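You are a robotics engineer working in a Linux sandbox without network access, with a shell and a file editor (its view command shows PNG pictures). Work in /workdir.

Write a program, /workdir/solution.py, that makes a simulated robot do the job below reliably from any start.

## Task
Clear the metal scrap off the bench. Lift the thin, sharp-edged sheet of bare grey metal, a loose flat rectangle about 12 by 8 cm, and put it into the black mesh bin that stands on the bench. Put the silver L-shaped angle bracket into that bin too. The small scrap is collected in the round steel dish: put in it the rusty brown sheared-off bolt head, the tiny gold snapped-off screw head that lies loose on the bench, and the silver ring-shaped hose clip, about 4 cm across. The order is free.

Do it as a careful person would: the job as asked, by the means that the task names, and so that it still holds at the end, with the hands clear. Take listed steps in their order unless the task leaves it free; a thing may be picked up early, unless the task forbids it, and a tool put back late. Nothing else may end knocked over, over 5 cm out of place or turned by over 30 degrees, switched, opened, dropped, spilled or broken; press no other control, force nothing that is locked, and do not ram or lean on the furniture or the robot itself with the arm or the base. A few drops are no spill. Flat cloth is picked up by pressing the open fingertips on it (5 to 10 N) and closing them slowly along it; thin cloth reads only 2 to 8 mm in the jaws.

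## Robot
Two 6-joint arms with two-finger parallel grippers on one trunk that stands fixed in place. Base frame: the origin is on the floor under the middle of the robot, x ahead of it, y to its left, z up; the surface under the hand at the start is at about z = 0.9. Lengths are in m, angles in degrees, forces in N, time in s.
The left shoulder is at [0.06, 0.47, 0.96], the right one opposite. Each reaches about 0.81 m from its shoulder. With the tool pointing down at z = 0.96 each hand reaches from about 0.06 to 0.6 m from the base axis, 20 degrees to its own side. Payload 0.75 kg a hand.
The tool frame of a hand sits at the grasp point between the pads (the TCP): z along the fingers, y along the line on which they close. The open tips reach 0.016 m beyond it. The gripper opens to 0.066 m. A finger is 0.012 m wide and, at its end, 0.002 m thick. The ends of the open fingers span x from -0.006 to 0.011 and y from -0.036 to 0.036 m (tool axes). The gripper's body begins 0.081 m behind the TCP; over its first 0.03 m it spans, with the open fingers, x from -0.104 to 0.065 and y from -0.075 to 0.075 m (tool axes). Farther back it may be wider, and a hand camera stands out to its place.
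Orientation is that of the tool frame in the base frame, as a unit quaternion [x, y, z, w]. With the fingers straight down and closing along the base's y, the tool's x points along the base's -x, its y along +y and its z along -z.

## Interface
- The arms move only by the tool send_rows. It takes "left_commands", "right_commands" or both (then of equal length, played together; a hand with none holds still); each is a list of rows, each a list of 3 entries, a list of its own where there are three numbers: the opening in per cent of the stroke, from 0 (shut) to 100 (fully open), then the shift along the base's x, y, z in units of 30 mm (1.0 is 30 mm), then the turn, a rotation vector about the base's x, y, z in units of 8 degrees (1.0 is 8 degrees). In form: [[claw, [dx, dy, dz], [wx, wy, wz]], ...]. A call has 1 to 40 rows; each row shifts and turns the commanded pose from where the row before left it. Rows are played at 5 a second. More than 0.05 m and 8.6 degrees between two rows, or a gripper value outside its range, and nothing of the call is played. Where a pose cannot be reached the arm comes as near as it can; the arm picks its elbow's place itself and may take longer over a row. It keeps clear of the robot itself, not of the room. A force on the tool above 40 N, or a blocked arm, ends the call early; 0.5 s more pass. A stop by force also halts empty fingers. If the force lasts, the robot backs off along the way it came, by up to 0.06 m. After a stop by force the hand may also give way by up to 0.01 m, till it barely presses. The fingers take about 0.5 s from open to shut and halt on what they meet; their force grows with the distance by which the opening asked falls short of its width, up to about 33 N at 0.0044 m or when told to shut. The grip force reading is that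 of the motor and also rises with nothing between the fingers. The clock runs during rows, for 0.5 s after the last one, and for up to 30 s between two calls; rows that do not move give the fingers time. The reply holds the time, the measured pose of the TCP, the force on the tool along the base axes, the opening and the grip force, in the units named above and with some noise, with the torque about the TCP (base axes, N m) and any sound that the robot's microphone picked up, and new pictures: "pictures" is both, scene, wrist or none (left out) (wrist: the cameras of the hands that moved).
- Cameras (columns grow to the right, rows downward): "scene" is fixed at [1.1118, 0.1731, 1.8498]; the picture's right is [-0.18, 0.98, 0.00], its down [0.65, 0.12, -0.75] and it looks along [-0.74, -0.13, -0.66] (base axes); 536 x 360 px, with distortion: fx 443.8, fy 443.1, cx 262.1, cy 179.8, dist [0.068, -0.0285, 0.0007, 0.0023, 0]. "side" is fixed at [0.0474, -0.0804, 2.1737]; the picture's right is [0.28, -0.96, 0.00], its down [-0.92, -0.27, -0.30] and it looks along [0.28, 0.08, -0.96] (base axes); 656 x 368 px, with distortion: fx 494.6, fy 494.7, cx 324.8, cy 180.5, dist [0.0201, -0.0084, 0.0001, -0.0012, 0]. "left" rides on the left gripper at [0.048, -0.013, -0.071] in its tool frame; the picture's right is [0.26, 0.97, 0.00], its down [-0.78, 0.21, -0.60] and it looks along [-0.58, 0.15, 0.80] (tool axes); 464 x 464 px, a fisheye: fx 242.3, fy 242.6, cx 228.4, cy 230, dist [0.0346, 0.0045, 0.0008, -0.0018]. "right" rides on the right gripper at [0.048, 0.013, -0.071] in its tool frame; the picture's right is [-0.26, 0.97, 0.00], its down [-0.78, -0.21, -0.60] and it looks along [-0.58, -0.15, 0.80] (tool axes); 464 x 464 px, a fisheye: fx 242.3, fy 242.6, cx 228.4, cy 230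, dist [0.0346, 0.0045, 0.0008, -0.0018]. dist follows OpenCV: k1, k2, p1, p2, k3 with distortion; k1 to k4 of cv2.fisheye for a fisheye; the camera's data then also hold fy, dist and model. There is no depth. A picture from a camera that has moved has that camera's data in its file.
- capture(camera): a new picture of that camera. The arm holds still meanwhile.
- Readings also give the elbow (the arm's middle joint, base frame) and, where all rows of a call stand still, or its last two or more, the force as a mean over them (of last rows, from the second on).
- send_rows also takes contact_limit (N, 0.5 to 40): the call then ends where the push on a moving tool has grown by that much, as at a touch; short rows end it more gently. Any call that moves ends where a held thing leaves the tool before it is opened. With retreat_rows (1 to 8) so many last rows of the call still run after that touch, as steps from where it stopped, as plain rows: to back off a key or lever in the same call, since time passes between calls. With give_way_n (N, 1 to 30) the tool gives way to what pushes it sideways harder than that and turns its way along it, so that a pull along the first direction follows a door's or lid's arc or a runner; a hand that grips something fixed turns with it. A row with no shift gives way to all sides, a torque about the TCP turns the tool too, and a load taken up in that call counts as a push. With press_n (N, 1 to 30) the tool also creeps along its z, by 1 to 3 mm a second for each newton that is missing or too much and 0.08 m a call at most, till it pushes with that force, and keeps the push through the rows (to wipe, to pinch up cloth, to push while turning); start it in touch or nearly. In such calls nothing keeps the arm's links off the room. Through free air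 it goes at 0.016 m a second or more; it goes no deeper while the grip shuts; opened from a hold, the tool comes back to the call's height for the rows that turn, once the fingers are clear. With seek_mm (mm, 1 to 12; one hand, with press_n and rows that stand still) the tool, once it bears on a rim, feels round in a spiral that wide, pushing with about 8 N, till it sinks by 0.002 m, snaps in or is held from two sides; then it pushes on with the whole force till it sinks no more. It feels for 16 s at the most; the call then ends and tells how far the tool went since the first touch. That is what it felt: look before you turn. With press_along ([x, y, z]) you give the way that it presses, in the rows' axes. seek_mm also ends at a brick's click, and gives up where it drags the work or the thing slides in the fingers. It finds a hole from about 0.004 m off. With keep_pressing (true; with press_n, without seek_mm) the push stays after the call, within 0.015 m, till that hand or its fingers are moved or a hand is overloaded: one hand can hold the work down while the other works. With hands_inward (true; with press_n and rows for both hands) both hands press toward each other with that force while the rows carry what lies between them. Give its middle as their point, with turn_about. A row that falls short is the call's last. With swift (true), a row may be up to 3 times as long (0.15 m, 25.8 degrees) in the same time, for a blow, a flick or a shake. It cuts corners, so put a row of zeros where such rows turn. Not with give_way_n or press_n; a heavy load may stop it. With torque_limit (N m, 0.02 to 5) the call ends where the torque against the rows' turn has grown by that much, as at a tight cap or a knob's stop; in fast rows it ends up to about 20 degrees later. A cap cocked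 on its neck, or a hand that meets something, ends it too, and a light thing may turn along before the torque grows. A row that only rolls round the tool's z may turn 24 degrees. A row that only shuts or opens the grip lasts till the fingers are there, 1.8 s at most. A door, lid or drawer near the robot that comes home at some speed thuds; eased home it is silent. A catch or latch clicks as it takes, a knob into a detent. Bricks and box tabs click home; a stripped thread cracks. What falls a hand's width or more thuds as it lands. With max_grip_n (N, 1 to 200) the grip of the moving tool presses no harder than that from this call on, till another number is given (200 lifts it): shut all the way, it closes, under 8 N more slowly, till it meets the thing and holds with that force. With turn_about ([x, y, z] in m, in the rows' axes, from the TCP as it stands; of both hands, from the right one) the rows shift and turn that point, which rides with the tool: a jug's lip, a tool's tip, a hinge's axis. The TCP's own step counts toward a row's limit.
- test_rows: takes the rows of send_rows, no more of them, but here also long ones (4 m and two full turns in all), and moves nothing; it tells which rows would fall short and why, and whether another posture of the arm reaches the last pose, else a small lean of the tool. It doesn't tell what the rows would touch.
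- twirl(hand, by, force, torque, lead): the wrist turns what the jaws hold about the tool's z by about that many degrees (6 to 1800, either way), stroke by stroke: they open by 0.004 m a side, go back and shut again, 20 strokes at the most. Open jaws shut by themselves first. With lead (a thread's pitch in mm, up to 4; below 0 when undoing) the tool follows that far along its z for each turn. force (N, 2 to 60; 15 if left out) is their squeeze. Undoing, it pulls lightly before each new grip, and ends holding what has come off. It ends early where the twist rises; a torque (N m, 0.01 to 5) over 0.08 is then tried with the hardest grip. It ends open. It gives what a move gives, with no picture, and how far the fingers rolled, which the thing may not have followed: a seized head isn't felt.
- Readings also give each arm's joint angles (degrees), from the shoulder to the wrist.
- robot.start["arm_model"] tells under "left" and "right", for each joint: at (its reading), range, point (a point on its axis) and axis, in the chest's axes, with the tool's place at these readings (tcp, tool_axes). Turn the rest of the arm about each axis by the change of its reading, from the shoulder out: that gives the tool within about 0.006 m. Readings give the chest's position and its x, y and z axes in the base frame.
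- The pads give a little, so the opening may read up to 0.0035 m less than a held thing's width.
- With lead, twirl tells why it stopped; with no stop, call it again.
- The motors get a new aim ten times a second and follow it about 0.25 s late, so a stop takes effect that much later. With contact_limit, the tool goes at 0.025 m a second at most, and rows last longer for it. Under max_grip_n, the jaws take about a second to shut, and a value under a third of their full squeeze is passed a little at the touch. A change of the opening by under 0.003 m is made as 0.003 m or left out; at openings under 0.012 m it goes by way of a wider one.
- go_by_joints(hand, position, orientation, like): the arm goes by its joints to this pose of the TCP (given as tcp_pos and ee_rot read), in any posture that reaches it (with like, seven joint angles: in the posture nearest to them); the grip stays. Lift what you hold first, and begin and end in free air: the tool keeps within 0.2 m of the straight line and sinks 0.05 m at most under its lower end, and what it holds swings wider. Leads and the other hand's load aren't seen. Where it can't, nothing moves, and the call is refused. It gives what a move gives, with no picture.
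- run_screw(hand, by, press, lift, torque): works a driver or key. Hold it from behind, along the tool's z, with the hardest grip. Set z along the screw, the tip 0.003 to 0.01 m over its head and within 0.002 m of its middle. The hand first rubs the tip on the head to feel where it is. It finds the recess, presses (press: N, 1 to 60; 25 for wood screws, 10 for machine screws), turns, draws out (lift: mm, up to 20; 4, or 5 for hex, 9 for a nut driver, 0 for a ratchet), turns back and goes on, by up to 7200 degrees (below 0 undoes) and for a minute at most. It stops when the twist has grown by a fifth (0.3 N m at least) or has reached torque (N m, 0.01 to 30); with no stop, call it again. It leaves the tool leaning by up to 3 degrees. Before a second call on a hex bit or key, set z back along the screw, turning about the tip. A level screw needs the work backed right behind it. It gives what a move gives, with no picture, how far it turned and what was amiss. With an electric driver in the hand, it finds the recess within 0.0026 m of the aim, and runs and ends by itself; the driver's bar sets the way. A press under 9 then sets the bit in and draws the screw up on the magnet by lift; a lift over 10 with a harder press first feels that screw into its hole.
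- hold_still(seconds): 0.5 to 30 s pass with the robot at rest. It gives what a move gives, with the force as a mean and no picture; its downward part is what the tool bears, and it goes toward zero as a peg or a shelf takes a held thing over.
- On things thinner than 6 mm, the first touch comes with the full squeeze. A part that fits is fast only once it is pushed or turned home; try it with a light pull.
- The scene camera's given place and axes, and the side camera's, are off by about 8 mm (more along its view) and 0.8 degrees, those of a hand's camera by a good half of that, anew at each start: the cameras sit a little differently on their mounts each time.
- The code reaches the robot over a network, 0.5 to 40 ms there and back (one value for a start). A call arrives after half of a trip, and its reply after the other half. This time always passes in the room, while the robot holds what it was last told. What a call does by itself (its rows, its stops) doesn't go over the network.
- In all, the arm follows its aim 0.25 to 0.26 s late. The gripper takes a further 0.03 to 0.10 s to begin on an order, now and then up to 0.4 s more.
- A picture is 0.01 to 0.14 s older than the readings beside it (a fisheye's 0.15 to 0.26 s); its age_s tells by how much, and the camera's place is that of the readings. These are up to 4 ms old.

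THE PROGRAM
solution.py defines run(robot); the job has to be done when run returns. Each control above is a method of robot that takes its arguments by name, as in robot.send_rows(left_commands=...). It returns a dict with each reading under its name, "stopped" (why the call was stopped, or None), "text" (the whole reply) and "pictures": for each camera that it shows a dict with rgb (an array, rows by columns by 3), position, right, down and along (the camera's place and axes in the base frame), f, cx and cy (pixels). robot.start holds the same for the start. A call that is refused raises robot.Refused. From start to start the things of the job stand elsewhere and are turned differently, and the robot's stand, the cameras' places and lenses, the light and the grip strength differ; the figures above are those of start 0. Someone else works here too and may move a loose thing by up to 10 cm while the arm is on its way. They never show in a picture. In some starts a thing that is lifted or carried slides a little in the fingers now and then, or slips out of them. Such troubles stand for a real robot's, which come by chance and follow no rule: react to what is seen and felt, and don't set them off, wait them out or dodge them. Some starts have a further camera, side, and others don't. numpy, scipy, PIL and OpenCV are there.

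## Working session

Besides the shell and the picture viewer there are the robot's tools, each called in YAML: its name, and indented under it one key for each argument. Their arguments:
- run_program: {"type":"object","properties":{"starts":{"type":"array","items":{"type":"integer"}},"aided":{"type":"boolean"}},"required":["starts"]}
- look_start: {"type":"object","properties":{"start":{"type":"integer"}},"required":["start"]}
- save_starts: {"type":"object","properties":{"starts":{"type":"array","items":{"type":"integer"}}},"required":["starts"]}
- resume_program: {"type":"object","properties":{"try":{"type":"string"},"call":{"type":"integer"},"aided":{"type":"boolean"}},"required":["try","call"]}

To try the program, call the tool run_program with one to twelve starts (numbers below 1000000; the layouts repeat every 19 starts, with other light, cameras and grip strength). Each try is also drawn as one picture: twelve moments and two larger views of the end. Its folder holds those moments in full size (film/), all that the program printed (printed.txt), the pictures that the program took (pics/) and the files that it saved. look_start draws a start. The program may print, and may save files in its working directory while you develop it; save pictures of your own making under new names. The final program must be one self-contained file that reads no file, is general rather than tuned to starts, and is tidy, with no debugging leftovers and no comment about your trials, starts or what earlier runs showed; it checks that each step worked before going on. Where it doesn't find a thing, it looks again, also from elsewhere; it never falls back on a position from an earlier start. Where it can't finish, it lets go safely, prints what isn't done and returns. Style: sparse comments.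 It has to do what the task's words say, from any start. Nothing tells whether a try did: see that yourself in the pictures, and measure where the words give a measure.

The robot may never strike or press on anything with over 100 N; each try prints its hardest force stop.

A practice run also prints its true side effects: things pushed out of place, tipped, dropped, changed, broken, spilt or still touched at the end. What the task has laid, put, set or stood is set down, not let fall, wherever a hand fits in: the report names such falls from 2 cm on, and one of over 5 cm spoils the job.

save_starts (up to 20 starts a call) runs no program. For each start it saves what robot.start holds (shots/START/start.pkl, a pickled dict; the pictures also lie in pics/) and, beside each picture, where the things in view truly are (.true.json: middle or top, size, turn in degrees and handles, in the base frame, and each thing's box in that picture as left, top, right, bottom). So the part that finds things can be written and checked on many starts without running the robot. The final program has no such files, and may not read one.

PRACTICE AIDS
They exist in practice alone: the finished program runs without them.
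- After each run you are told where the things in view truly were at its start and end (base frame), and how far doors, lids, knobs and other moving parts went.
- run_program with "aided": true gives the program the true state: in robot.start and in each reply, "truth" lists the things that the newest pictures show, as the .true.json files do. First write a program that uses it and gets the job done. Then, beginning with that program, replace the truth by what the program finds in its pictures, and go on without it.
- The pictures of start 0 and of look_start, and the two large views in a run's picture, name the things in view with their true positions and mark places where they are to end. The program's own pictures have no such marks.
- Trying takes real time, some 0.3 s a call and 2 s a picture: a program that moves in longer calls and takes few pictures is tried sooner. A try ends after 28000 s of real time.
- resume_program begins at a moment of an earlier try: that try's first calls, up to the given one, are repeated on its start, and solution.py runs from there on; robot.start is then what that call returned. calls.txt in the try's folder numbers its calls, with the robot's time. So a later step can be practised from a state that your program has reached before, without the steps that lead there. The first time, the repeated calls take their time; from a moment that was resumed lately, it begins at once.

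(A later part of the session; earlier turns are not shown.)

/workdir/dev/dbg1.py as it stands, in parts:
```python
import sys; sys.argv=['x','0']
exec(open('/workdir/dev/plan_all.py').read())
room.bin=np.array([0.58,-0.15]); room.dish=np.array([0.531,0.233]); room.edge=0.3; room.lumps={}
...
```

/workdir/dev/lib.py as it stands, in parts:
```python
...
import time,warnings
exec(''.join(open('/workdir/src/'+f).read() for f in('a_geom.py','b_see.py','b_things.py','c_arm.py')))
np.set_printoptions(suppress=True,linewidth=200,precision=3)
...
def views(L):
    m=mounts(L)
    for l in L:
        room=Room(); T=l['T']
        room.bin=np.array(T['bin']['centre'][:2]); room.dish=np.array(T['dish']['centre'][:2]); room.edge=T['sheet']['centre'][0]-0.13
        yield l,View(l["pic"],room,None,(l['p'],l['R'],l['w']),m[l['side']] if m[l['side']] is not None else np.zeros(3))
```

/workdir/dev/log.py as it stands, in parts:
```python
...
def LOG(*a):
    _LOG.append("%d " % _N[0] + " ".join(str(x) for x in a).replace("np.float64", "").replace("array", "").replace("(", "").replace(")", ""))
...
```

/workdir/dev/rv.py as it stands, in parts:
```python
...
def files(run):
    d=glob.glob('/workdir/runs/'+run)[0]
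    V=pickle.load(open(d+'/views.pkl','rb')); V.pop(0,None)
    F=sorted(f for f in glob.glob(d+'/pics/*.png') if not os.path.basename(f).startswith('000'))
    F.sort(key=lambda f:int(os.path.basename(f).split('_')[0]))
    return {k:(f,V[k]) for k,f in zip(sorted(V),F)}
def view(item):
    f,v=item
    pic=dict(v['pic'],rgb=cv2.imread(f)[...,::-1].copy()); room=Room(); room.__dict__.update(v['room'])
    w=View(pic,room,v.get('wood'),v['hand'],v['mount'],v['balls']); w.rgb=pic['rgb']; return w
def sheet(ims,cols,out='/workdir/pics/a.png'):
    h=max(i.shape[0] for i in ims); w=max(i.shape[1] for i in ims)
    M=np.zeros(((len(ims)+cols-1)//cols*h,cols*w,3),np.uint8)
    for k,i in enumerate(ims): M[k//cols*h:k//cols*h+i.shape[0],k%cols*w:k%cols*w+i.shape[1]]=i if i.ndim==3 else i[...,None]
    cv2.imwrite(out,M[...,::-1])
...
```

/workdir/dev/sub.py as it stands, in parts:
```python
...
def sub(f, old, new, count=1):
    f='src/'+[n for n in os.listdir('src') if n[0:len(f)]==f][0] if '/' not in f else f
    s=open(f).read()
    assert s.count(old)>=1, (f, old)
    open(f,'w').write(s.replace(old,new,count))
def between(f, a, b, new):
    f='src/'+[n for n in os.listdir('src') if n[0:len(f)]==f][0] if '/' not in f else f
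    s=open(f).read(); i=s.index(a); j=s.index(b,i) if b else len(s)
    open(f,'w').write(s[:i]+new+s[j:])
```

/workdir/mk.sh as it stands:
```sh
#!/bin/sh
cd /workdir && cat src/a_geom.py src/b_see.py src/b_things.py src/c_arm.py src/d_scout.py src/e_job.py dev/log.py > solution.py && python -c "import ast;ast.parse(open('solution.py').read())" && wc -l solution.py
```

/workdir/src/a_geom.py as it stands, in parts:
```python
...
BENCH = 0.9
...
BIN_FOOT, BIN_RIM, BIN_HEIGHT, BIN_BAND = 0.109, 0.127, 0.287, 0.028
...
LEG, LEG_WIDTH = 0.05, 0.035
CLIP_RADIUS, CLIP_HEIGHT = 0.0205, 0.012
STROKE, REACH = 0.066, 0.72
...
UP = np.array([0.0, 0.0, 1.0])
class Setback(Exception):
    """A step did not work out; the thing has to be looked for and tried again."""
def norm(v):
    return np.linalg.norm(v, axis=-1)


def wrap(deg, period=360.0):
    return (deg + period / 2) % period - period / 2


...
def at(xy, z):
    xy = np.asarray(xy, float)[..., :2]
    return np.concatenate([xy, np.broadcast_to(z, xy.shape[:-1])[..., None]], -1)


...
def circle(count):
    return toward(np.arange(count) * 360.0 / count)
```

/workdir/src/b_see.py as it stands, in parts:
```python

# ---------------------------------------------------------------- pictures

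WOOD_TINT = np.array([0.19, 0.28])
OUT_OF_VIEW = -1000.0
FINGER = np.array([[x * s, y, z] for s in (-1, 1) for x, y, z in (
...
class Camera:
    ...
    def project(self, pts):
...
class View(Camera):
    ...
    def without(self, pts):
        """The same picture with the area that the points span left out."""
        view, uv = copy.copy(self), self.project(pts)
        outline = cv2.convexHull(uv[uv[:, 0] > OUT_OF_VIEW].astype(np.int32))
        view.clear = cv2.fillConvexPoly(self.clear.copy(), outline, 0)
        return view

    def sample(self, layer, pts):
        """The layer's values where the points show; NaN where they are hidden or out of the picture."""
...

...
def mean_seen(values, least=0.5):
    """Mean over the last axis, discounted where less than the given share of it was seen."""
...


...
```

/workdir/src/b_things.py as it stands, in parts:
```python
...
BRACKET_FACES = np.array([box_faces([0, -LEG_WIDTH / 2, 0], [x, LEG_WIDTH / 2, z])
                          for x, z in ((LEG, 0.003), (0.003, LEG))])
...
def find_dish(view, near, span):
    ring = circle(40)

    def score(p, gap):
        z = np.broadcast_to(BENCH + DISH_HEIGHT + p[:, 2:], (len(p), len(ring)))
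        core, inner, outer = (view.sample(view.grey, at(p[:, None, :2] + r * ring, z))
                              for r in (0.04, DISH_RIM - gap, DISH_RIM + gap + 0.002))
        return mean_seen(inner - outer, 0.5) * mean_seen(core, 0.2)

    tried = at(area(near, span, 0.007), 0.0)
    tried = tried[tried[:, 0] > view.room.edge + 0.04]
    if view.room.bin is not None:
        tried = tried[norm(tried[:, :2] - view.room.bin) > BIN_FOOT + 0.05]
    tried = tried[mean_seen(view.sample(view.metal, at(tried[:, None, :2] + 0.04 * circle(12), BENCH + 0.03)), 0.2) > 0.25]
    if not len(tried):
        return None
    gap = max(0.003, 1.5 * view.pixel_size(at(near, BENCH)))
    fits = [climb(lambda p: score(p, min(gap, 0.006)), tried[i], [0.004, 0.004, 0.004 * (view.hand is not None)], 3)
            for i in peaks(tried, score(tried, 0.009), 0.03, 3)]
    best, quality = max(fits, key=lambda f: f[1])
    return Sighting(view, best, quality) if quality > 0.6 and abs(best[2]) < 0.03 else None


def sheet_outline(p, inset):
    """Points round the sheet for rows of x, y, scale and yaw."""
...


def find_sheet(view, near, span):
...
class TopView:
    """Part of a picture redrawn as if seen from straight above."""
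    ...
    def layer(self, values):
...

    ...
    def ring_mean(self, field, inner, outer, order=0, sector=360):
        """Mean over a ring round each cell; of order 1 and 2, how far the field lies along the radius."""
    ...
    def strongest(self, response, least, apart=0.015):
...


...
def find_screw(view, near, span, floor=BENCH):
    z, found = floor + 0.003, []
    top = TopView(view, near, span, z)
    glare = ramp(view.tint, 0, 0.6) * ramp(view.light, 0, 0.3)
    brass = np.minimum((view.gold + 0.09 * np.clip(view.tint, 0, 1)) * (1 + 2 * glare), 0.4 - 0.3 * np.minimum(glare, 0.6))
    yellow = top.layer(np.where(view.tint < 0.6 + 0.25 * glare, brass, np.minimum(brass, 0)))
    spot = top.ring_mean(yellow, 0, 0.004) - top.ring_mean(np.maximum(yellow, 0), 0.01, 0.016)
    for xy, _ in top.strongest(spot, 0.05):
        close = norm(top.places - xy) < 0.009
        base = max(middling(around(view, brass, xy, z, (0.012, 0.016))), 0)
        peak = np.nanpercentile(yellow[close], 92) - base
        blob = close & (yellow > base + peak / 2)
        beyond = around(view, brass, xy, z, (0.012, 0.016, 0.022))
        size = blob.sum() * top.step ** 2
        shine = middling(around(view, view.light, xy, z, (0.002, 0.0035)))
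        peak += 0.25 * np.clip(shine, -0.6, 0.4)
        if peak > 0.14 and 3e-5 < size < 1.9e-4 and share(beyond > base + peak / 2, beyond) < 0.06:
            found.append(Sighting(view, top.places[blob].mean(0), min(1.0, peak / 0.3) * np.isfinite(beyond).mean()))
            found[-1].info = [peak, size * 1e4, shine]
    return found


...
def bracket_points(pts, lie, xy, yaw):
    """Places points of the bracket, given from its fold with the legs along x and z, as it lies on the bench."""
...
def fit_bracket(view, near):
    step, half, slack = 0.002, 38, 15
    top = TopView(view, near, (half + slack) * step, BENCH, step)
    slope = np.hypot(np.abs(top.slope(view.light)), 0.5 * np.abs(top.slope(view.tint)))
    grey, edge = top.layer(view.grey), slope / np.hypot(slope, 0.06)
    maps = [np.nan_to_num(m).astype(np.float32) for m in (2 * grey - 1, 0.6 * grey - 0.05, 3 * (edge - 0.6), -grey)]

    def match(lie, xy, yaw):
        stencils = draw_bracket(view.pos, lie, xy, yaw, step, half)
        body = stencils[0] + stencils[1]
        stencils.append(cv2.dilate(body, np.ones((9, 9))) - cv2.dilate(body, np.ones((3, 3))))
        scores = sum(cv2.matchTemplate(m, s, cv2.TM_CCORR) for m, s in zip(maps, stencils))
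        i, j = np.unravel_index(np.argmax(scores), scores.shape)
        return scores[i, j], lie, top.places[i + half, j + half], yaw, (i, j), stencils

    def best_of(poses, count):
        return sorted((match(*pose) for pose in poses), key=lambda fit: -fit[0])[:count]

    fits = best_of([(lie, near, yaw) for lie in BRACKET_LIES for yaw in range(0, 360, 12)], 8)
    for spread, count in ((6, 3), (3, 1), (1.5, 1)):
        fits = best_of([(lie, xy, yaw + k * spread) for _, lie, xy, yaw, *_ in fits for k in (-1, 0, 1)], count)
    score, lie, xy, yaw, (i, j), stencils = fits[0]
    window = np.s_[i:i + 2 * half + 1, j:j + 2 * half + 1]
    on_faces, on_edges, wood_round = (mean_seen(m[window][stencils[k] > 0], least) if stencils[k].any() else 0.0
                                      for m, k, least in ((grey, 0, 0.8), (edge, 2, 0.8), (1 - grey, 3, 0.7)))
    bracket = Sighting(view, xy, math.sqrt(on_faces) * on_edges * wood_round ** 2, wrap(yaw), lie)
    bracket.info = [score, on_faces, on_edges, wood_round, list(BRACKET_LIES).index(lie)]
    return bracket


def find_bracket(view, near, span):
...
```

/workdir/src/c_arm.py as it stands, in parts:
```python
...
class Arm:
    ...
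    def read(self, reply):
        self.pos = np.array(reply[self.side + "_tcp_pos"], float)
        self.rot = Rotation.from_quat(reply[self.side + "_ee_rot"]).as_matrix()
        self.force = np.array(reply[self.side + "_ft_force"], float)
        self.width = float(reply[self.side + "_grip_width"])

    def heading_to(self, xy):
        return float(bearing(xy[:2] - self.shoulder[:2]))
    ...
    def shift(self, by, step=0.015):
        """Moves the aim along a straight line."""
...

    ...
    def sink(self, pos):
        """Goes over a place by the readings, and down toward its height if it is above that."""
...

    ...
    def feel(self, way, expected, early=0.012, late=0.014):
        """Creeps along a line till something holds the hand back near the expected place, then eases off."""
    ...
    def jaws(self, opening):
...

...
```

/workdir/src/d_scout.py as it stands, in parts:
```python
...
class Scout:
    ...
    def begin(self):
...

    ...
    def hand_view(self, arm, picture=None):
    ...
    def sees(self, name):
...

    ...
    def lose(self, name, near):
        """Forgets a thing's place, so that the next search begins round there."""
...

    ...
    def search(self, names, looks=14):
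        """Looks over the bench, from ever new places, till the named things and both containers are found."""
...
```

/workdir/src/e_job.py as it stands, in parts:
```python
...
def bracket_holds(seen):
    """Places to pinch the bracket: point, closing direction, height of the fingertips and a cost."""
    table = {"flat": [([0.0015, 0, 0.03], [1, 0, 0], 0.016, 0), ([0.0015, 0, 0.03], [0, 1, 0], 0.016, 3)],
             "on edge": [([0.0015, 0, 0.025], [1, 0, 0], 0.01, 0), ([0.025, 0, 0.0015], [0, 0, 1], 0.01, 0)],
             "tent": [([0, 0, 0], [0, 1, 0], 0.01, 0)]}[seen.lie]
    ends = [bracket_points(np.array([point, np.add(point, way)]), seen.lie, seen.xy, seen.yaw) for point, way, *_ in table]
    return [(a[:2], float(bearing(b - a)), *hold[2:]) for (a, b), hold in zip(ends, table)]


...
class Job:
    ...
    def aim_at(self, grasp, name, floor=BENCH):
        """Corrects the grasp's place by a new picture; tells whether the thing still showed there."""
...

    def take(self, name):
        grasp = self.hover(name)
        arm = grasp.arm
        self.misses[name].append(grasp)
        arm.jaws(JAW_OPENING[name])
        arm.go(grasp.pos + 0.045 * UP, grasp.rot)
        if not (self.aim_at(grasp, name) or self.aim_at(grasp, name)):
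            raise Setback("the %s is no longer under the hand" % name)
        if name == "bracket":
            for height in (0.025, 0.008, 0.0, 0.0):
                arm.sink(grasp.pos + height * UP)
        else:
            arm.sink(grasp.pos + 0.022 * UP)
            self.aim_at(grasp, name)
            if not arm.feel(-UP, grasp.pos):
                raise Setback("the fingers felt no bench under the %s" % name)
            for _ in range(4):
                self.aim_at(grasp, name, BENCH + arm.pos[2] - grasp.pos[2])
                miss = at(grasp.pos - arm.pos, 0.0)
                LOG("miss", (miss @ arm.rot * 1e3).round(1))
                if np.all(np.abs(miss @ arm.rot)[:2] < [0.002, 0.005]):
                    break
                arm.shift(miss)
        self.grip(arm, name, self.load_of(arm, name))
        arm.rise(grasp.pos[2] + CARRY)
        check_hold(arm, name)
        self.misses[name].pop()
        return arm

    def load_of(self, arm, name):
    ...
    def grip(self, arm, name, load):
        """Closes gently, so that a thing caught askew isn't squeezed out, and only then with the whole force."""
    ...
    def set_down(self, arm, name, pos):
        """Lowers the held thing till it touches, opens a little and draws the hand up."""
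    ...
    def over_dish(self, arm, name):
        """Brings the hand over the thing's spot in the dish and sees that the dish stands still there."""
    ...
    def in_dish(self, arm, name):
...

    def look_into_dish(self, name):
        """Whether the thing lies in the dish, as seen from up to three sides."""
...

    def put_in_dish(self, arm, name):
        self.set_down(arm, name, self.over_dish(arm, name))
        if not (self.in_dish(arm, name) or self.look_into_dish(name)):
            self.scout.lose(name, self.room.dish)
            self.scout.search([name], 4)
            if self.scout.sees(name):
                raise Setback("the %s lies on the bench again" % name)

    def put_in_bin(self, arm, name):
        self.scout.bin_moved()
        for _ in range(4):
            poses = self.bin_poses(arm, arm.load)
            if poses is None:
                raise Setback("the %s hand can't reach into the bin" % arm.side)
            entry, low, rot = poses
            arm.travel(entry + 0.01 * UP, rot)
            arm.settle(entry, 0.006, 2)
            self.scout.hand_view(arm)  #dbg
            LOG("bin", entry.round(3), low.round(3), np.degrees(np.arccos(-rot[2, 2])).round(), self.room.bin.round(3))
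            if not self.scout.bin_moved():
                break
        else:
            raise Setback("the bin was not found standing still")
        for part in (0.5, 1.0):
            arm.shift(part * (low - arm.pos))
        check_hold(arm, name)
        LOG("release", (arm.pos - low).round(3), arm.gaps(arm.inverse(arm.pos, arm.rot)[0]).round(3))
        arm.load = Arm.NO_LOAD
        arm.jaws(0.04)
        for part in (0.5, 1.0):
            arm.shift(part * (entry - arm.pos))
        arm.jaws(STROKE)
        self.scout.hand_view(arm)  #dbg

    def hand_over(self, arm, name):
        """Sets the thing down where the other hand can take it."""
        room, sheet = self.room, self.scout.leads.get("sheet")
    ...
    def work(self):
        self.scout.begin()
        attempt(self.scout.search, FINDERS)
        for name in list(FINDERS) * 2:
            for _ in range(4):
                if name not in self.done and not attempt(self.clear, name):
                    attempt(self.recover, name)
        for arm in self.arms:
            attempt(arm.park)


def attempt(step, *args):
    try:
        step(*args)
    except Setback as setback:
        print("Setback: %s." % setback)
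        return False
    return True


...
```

```bash
cd /workdir && python - <<'EOF'
import sys; sys.path.insert(0,'/workdir/dev')
from sub import *
between('e','''            arm.sink(grasp.pos + 0.022 * UP)
            self.aim_at(grasp, name)
''','''        self.grip(arm, name, self.load_of(arm, name))''','''            self.touch_down(grasp, name)
''')
sub('e','''    def take(self, name):
''','''    def touch_down(self, grasp, name):
        """Sets the fingertips on the bench round a small thing, and corrects their place by pictures taken there."""
        arm, touch = grasp.arm, -np.inf
        arm.sink(grasp.pos + 0.022 * UP)
        self.aim_at(grasp, name)
        for corrections_left in range(4, -1, -1):
            if arm.pos[2] > touch + 0.002:
                if not arm.feel(-UP, grasp.pos):
                    raise Setback("the fingers felt no bench under the %s" % name)
                touch = arm.pos[2]
            self.aim_at(grasp, name, BENCH + arm.pos[2] - grasp.pos[2])
            miss = at(grasp.pos - arm.pos, 0.0)
            LOG("miss", (miss @ arm.rot * 1e3).round(1))
            if not corrections_left or np.all(np.abs(miss @ arm.rot)[:2] < [0.002, 0.005]):
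                break
            arm.shift(miss)

    def take(self, name):
''')
EOF
grep -n "def take(self" -A22 src/e_job.py; cat dev/sub.py
cat > dev/t22.py <<'EOF'
import sys; sys.path.insert(0,'/workdir/dev')
from rv import *
F=files('019_start196')
near=np.array([0.456,-0.349])
for k in (200,208):
    view_=view(F[k]); v=view_
    for sh in find_sheet(v,near,0.12):
        print('sheet',sh.xy,sh.quality,sh.yaw,sh.info)
        v=v.without(sheet_outline(np.array([[*sh.xy, 1, sh.yaw]]), -0.004)[0])
    span=0.04
    top = TopView(v, near, span + 0.05, BENCH + 0.005, 0.002)
    metal = top.layer(v.metal)
    lump = top.ring_mean(metal, 0, 0.018) * top.ring_mean(1 - top.layer(v.grey), 0.025, 0.06) ** 2
    lump[np.abs(top.places - near[:2]).max(-1) > span] = 0
    print('lump',lump.max(), list(top.strongest(lump,0.02,0.05)))
    f=fit_bracket(v,near); print(f.xy,f.yaw,f.lie,f.quality,f.info)
    im=view_.rgb.copy(); im[v.clear<0.5]//=2
    pts=bracket_points(BRACKET_FACES,f.lie,f.xy,f.yaw)
    im=cv2.resize(im,None,fx=2,fy=2)
    for face in pts.reshape(-1,4,3): cv2.polylines(im,[(v.project(face)*2).astype(np.int32)],True,(255,0,0),1)
    globals().setdefault('ims',[]).append(im[100:800,100:800])
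sheet(ims,2)
EOF
python dev/t22.py; awk '$1>=185 && $1<=215' runs/019_start196/log.txt | cut -c1-150
```

```text
214:    def take(self, name):
215-        grasp = self.hover(name)
216-        arm = grasp.arm
217-        self.misses[name].append(grasp)
218-        arm.jaws(JAW_OPENING[name])
219-        arm.go(grasp.pos + 0.045 * UP, grasp.rot)
220-        if not (self.aim_at(grasp, name) or self.aim_at(grasp, name)):
221-            raise Setback("the %s is no longer under the hand" % name)
222-        if name == "bracket":
223-            for height in (0.025, 0.008, 0.0, 0.0):
224-                arm.sink(grasp.pos + height * UP)
225-        else:
226-            self.touch_down(grasp, name)
227-        self.grip(arm, name, self.load_of(arm, name))
228-        arm.rise(grasp.pos[2] + CARRY)
229-        check_hold(arm, name)
230-        self.misses[name].pop()
231-        return arm
232-
233-    def load_of(self, arm, name):
234-        seen = self.scout.leads[name]
235-        if name == "bracket":
236-            balls = bracket_balls(seen)
import os
os.chdir('/workdir')
def sub(f, old, new, count=1):
    f='src/'+[n for n in os.listdir('src') if n[0:len(f)]==f][0] if '/' not in f else f
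    s=open(f).read()
    assert s.count(old)>=1, (f, old)
    open(f,'w').write(s.replace(old,new,count))
def between(f, a, b, new):
    f='src/'+[n for n in os.listdir('src') if n[0:len(f)]==f][0] if '/' not in f else f
    s=open(f).read(); i=s.index(a); j=s.index(b,i) if b else len(s)
    open(f,'w').write(s[:i]+new+s[j:])
sheet [ 0.386 -0.328] 0.9457120299339294 85.25 [np.float64(0.945)]
lump 0.7337113 [(array([ 0.454, -0.347]), 0.733711302280426)]
[ 0.444 -0.349] 12.0 flat 0.08932675603478604 [np.float32(352.4697), np.float64(0.45498865602844035), np.float64(0.4008900757991906), np.float64(0.5747486852232523), 0]
sheet [ 0.387 -0.33 ] 0.9604840959821429 84.875 [np.float64(0.95)]
lump 0.8008559 [(array([ 0.456, -0.349]), 0.8008558750152588)]
[ 0.444 -0.351] 10.5 flat 0.12039304364105452 [np.float32(375.65985), np.float64(0.5129545841490822), np.float64(0.41396156110261617), np.float64(0.637236964381753), 0]
189 in dish screw [-0.023, -0.017], 0.73
189 hover bracket right 1.3 [ 0.493 -0.357  0.932] 0.0 -67.0 0
193 steady bracket [ 0.4566, -0.3491], 0.74, -164, 'flat'
195 steady bracket [ 0.4566, -0.3489], 0.75, -162, 'flat'
196 check bin [ 0.526, -0.092], 0.94 {'bin': [ 0.52579203, -0.0928411 ], 'dish': [0.491, 0.251]} [ 0.535 -0.101]
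200 aim bracket [ 0.479  -0.343   0.9713] None
202 aim bracket [ 0.4789 -0.3432  0.9711] None
202 PRINT Setback: the bracket is no longer under the hand.
205 hover bracket right 6.8 [ 0.479 -0.343  0.933] 10.0 -75.0 0
208 steady bracket None
210 steady bracket None
212 steady bracket None
214 steady bracket None
```

View /workdir/pics/a.png

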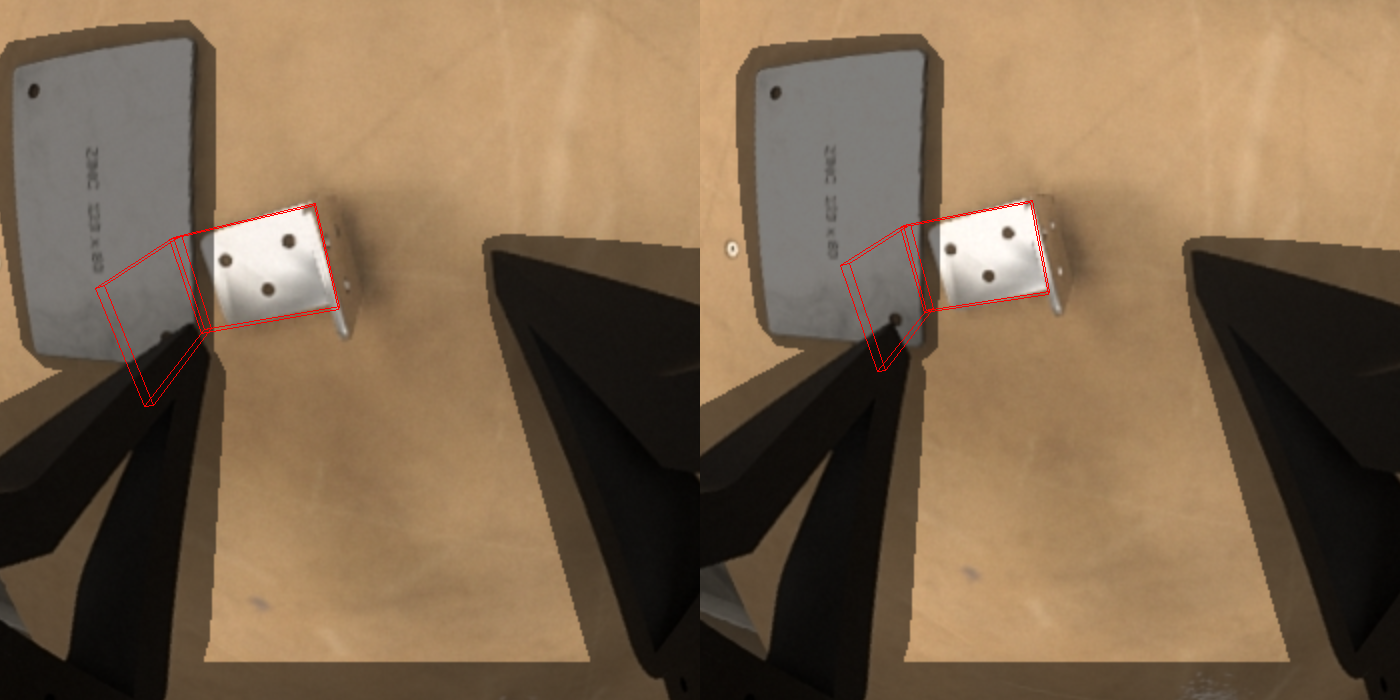

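```bash
cd /workdir && nproc && cat > dev/t23.py <<'EOF'
import sys; sys.path.insert(0,'/workdir/dev')
from rv import *
import re
from multiprocessing import Pool
cv2.setNumThreads(1)
def cases():
    for d in sorted(glob.glob('/workdir/runs/01[6-9]_*')+glob.glob('/workdir/runs/02*')):
        if not os.path.exists(d+'/views.pkl'): continue
        last=None; seen=set()
        for l in open(d+'/log.txt'):
            m=re.match(r'(\d+) (steady|aim) bracket (.*)',l)
            if not m: continue
            if m[2]=='steady':
                g=re.match(r"\[([^\]]*)\], ([\d.]+), (-?\d+)",m[3])
            else:
                g=re.match(r"\[[^\]]*\] \[([^\]]*)\], ([\d.]+), (-?\d+)",m[3])
            if g: last=(np.array([float(x) for x in g[1].split(',')]),float(g[2]),int(g[3]))
            if last and (int(m[1])-2) not in seen or not g:
                if last: yield os.path.basename(d),int(m[1]),last,bool(g)
            seen.add(int(m[1]))
def one(c):
    run,k,last,ok=c
    F=files(run)
    if k not in F: return None
    v=view(F[k])
    r=find_bracket(v,last[0],0.04)
    r=max(r,key=lambda s:s.quality,default=None)
    return c,r and (r.xy,r.quality,r.yaw,r.lie)
if __name__=='__main__':
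    C=list(cases())
    with Pool(4) as p: R=[r for r in p.map(one,C) if r]
    bad=0
    for (run,k,last,ok),r in R:
        if r is None or norm(r[0]-last[0])>0.004 or abs(wrap(r[2]-last[2]))>6 or not ok:
            bad+=1; print(run,k,ok,last,r)
    print(len(R),bad,np.percentile([r[1] for _,r in R if r],[0,5,50]))
EOF
python - <<'EOF'
import sys; sys.path.insert(0,'/workdir/dev')
from sub import *
sub('b_t','''    maps = [np.nan_to_num(m).astype(np.float32) for m in (2 * grey - 1, 0.6 * grey - 0.05, 3 * (edge - 0.6), -grey)]
''','''    maps = [np.nan_to_num(m, nan=hidden).astype(np.float32) for m, hidden in (
        (2 * grey - 1, -0.25), (0.6 * grey - 0.05, -0.05), (3 * (edge - 0.6), -0.5), (-grey, 0.0))]
''')
EOF
time python dev/t23.py
```

```text
2
018_start139 240 False (array([ 0.451, -0.359]), 0.51, -176) (array([ 0.448, -0.353]), np.float64(0.658260144186778), -174.0, 'flat')
018_start139 242 False (array([ 0.451, -0.359]), 0.51, -176) (array([ 0.448, -0.355]), np.float64(0.6994168816907118), -169.5, 'flat')
019_start196 200 False (array([ 0.457, -0.349]), 0.75, -162) (array([ 0.453, -0.345]), np.float64(0.7173587511704634), -162.0, 'flat')
019_start196 202 False (array([ 0.457, -0.349]), 0.75, -162) (array([ 0.453, -0.345]), np.float64(0.7207143675343727), -162.0, 'flat')
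019_start196 208 False (array([ 0.457, -0.349]), 0.75, -162) (array([ 0.454, -0.349]), np.float64(0.7344901199027434), -160.5, 'flat')
019_start196 210 False (array([ 0.457, -0.349]), 0.75, -162) (array([ 0.454, -0.349]), np.float64(0.7349545947331466), -162.0, 'flat')
019_start196 212 False (array([ 0.457, -0.349]), 0.75, -162) (array([ 0.454, -0.349]), np.float64(0.7278467070165616), -162.0, 'flat')
019_start196 214 False (array([ 0.457, -0.349]), 0.75, -162) (array([ 0.454, -0.349]), np.float64(0.7306632537430277), -162.0, 'flat')
019_start196 216 False (array([ 0.457, -0.349]), 0.75, -162) (array([ 0.454, -0.349]), np.float64(0.7365657350798148), -162.0, 'flat')
98 9 [0.604 0.699 0.854]
real	0m49.931s
user	1m19.007s
sys	0m0.462s
```

```bash
cd /workdir && grep -h "SOUND" runs/019_*/log.txt | cut -d' ' -f2- | sort | uniq -c | sort -rn | head; for r in 019_start190 019_start191 019_start193 019_start194; do grep -A3 " release " runs/$r/log.txt | cut -c1-150; done; python - <<'EOF'
import sys; sys.path.insert(0,'/workdir/dev')
from rv import *
import re
ims=[]
for run in ['019_start190','019_start191','019_start193','019_start194','019_start199','019_start200']:
    F=files(run)
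    for l in open(f'runs/{run}/log.txt'):
        m=re.match(r'(\d+) release',l)
        if m:
            k=min(x for x in F if x>int(m[1]))
            v=view(F[k]); im=v.rgb.copy()
            uv=v.project(at(v.room.bin+BIN_FOOT*circle(40),BENCH+0.005))
            for p in uv: cv2.circle(im,tuple(p.astype(int).tolist()),1,(255,0,0),-1)
            cv2.putText(im,f'{run[-3:]}:{k}',(3,14),0,0.5,(0,255,0),1)
            ims.append(cv2.resize(im,None,fx=0.8,fy=0.8,interpolation=cv2.INTER_AREA))
sheet(ims,4)
EOF
```

```text
     22 SOUND heard thud
218 release [-0.     0.    -0.001] [0.039 0.253 0.261]
219 SOUND heard thud
224 pinch at right -0.18
227 steady sheet [ 0.3777, -0.4291], 1.0, 89, None
--
336 release [-0.004 -0.004  0.009] [0.037 0.267 0.251]
337 SOUND heard thud
343 PRINT All the scrap is cleared.
195 release [ 0.001  0.002 -0.003] [0.05  0.391 0.302]
196 SOUND heard thud
201 pinch at right -0.18
204 steady sheet [ 0.3761, -0.3075], 1.0, -90, None
--
309 release [-0.001 -0.001  0.001] [0.039 0.376 0.258]
310 SOUND heard thud
316 PRINT All the scrap is cleared.
232 release [-0.001  0.001 -0.   ] [0.038 0.286 0.265]
233 SOUND heard thud
238 pinch at left -0.08
242 steady sheet [ 0.3678, -0.1332], 0.99, -89, None
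--
347 release [-0.004  0.003  0.008] [0.036 0.28  0.25 ]
348 SOUND heard thud
354 PRINT All the scrap is cleared.
199 release [-0.002 -0.    -0.   ] [0.032 0.338 0.245]
200 SOUND heard thud
205 pinch at right -0.18
208 steady sheet [ 0.4133, -0.3557], 1.0, 89, None
--
353 release [-0.001 -0.001 -0.001] [0.039 0.377 0.253]
354 SOUND heard thud
360 PRINT All the scrap is cleared.
```

View /workdir/pics/a.png

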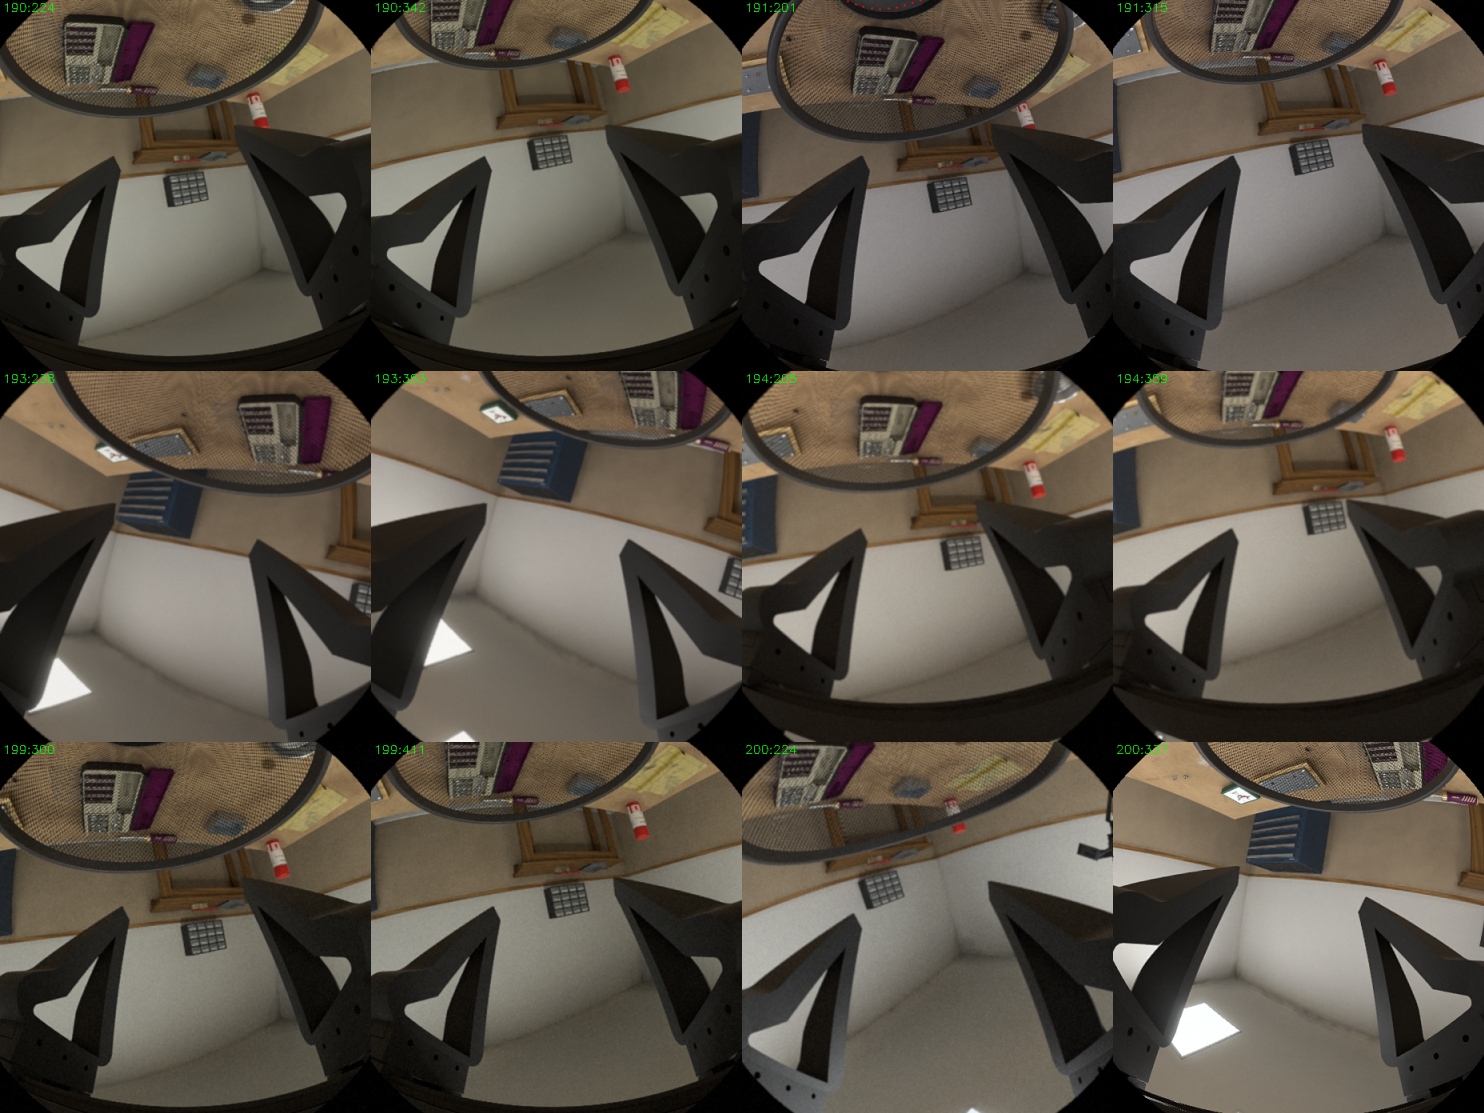

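```bash
cd /workdir && python - <<'EOF'
import sys; sys.path.insert(0,'/workdir/dev')
from sub import *
sub('c','''        self.width = float(reply[self.side + "_grip_width"])
''','''        self.width = float(reply[self.side + "_grip_width"])
        self.heard = bool(reply.get("heard"))
''')
between('e','    def put_in_dish(self','    def put_in_bin(','''    def rule_out_bench(self, name, near):
        """Makes sure that a thing whose arrival was neither seen nor heard doesn't lie on the bench."""
        self.scout.lose(name, near)
        self.scout.search([name], 4)
        if self.scout.sees(name):
            raise Setback("the %s lies on the bench again" % name)

    def put_in_dish(self, arm, name):
        self.set_down(arm, name, self.over_dish(arm, name))
        if not (self.in_dish(arm, name) or self.look_into_dish(name)):
            self.rule_out_bench(name, self.room.dish)

''')
sub('e','''        arm.jaws(0.04)
        for part in (0.5, 1.0):
            arm.shift(part * (entry - arm.pos))
        arm.jaws(STROKE)
        self.scout.hand_view(arm)  #dbg
''','''        arm.jaws(0.04)
        landed = arm.heard
        for part in (0.5, 1.0):
            arm.shift(part * (entry - arm.pos))
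        arm.jaws(STROKE)
        if not landed:
            self.rule_out_bench(name, self.room.bin)
''')
sub('e','''            self.scout.hand_view(arm)  #dbg
            LOG("bin"''','''            LOG("bin"''')
sub('e','''        self.scout.begin()
''','''        attempt(self.scout.begin)
''')
sub('e','''    except Setback as setback:
        print("Setback: %s." % setback)
''','''    except Exception as setback:
        LOG("" if isinstance(setback, Setback) else "CRASH " + __import__("traceback").format_exc())
        print("Setback: %s." % setback)
''')
EOF
cat > mkfinal.py <<'EOF'
import re,ast,sys
s=''.join(open('/workdir/src/'+f).read() for f in('a_geom.py','b_see.py','b_things.py','c_arm.py','d_scout.py','e_job.py'))
s=''.join(l for l in s.splitlines(True) if not (l.strip().startswith('LOG(') or '#dbg' in l or '.info =' in l))
s=re.sub(r'    (\w+) = (Sighting\(.*\))\n    return (\[?)\1(\]?)\n',r'    return \3\2\4\n',s)
s=re.sub(r'\n{4,}','\n\n\n',s)
s=re.sub(r'([^\n])\n\n# ------',r'\1\n\n\n# ------',s)
ast.parse(s)
assert 'LOG' not in s
open(sys.argv[1] if len(sys.argv)>1 else '/workdir/solution.py','w').write(s)
for i,l in enumerate(s.split('\n'),1):
    if len(l)>120: print('long',i,len(l),l.strip()[:60])
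print(s.count('\n'),'lines')
EOF
python mkfinal.py /tmp/final.py; python -m pyflakes /tmp/final.py 2>&1 | head; ./mk.sh; grep -c "" solution.py; python - <<'EOF'
import re
s=open('/tmp/final.py').read()
names=set(re.findall(r'def (\w+)',s))|set(re.findall(r'\b([A-Z][A-Z_]{2,})\b',s))|set(re.findall(r'self\.(\w+)',s))
for n in sorted(names):
    if len(re.findall(r'\b'+n+r'\b',s))<2: print('once',n)
EOF
```

```text
long 352 123 tried = tried[mean_seen(view.sample(view.metal, at(tried[:, 
long 451 123 brass = np.minimum((view.gold + 0.09 * np.clip(view.tint, 0,
long 1110 123 ends = [bracket_points(np.array([point, np.add(point, way)])
1606 lines
python3.13: No module named pyflakes
1672 solution.py
1672
once BORDER_CONSTANT
once CLIP_HEIGHT
once INTER_LINEAR
once TM_CCORR
once run
```

```bash
cd /workdir && python - <<'EOF'
import sys; sys.path.insert(0,'/workdir/dev')
from sub import *
sub('a','CLIP_RADIUS, CLIP_HEIGHT = 0.0205, 0.012','CLIP_RADIUS = 0.0205')
sub('b_t','''    tried = tried[mean_seen(view.sample(view.metal, at(tried[:, None, :2] + 0.04 * circle(12), BENCH + 0.03)), 0.2) > 0.25]
''','''    shiny = mean_seen(view.sample(view.metal, at(tried[:, None, :2] + 0.04 * circle(12), BENCH + 0.03)), 0.2)
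    tried = tried[shiny > 0.25]
''')
sub('b_t','''    brass = np.minimum((view.gold + 0.09 * np.clip(view.tint, 0, 1)) * (1 + 2 * glare), 0.4 - 0.3 * np.minimum(glare, 0.6))
''','''    brass = (view.gold + 0.09 * np.clip(view.tint, 0, 1)) * (1 + 2 * glare)
    brass = np.minimum(brass, 0.4 - 0.3 * np.minimum(glare, 0.6))
''')
sub('e','''    ends = [bracket_points(np.array([point, np.add(point, way)]), seen.lie, seen.xy, seen.yaw) for point, way, *_ in table]
''','''    ends = [bracket_points(np.array([point, np.add(point, way)]), seen.lie, seen.xy, seen.yaw)
            for point, way, *_ in table]
''')
EOF
python mkfinal.py /tmp/final.py; ./mk.sh
```

```text
1609 lines
1675 solution.py
```

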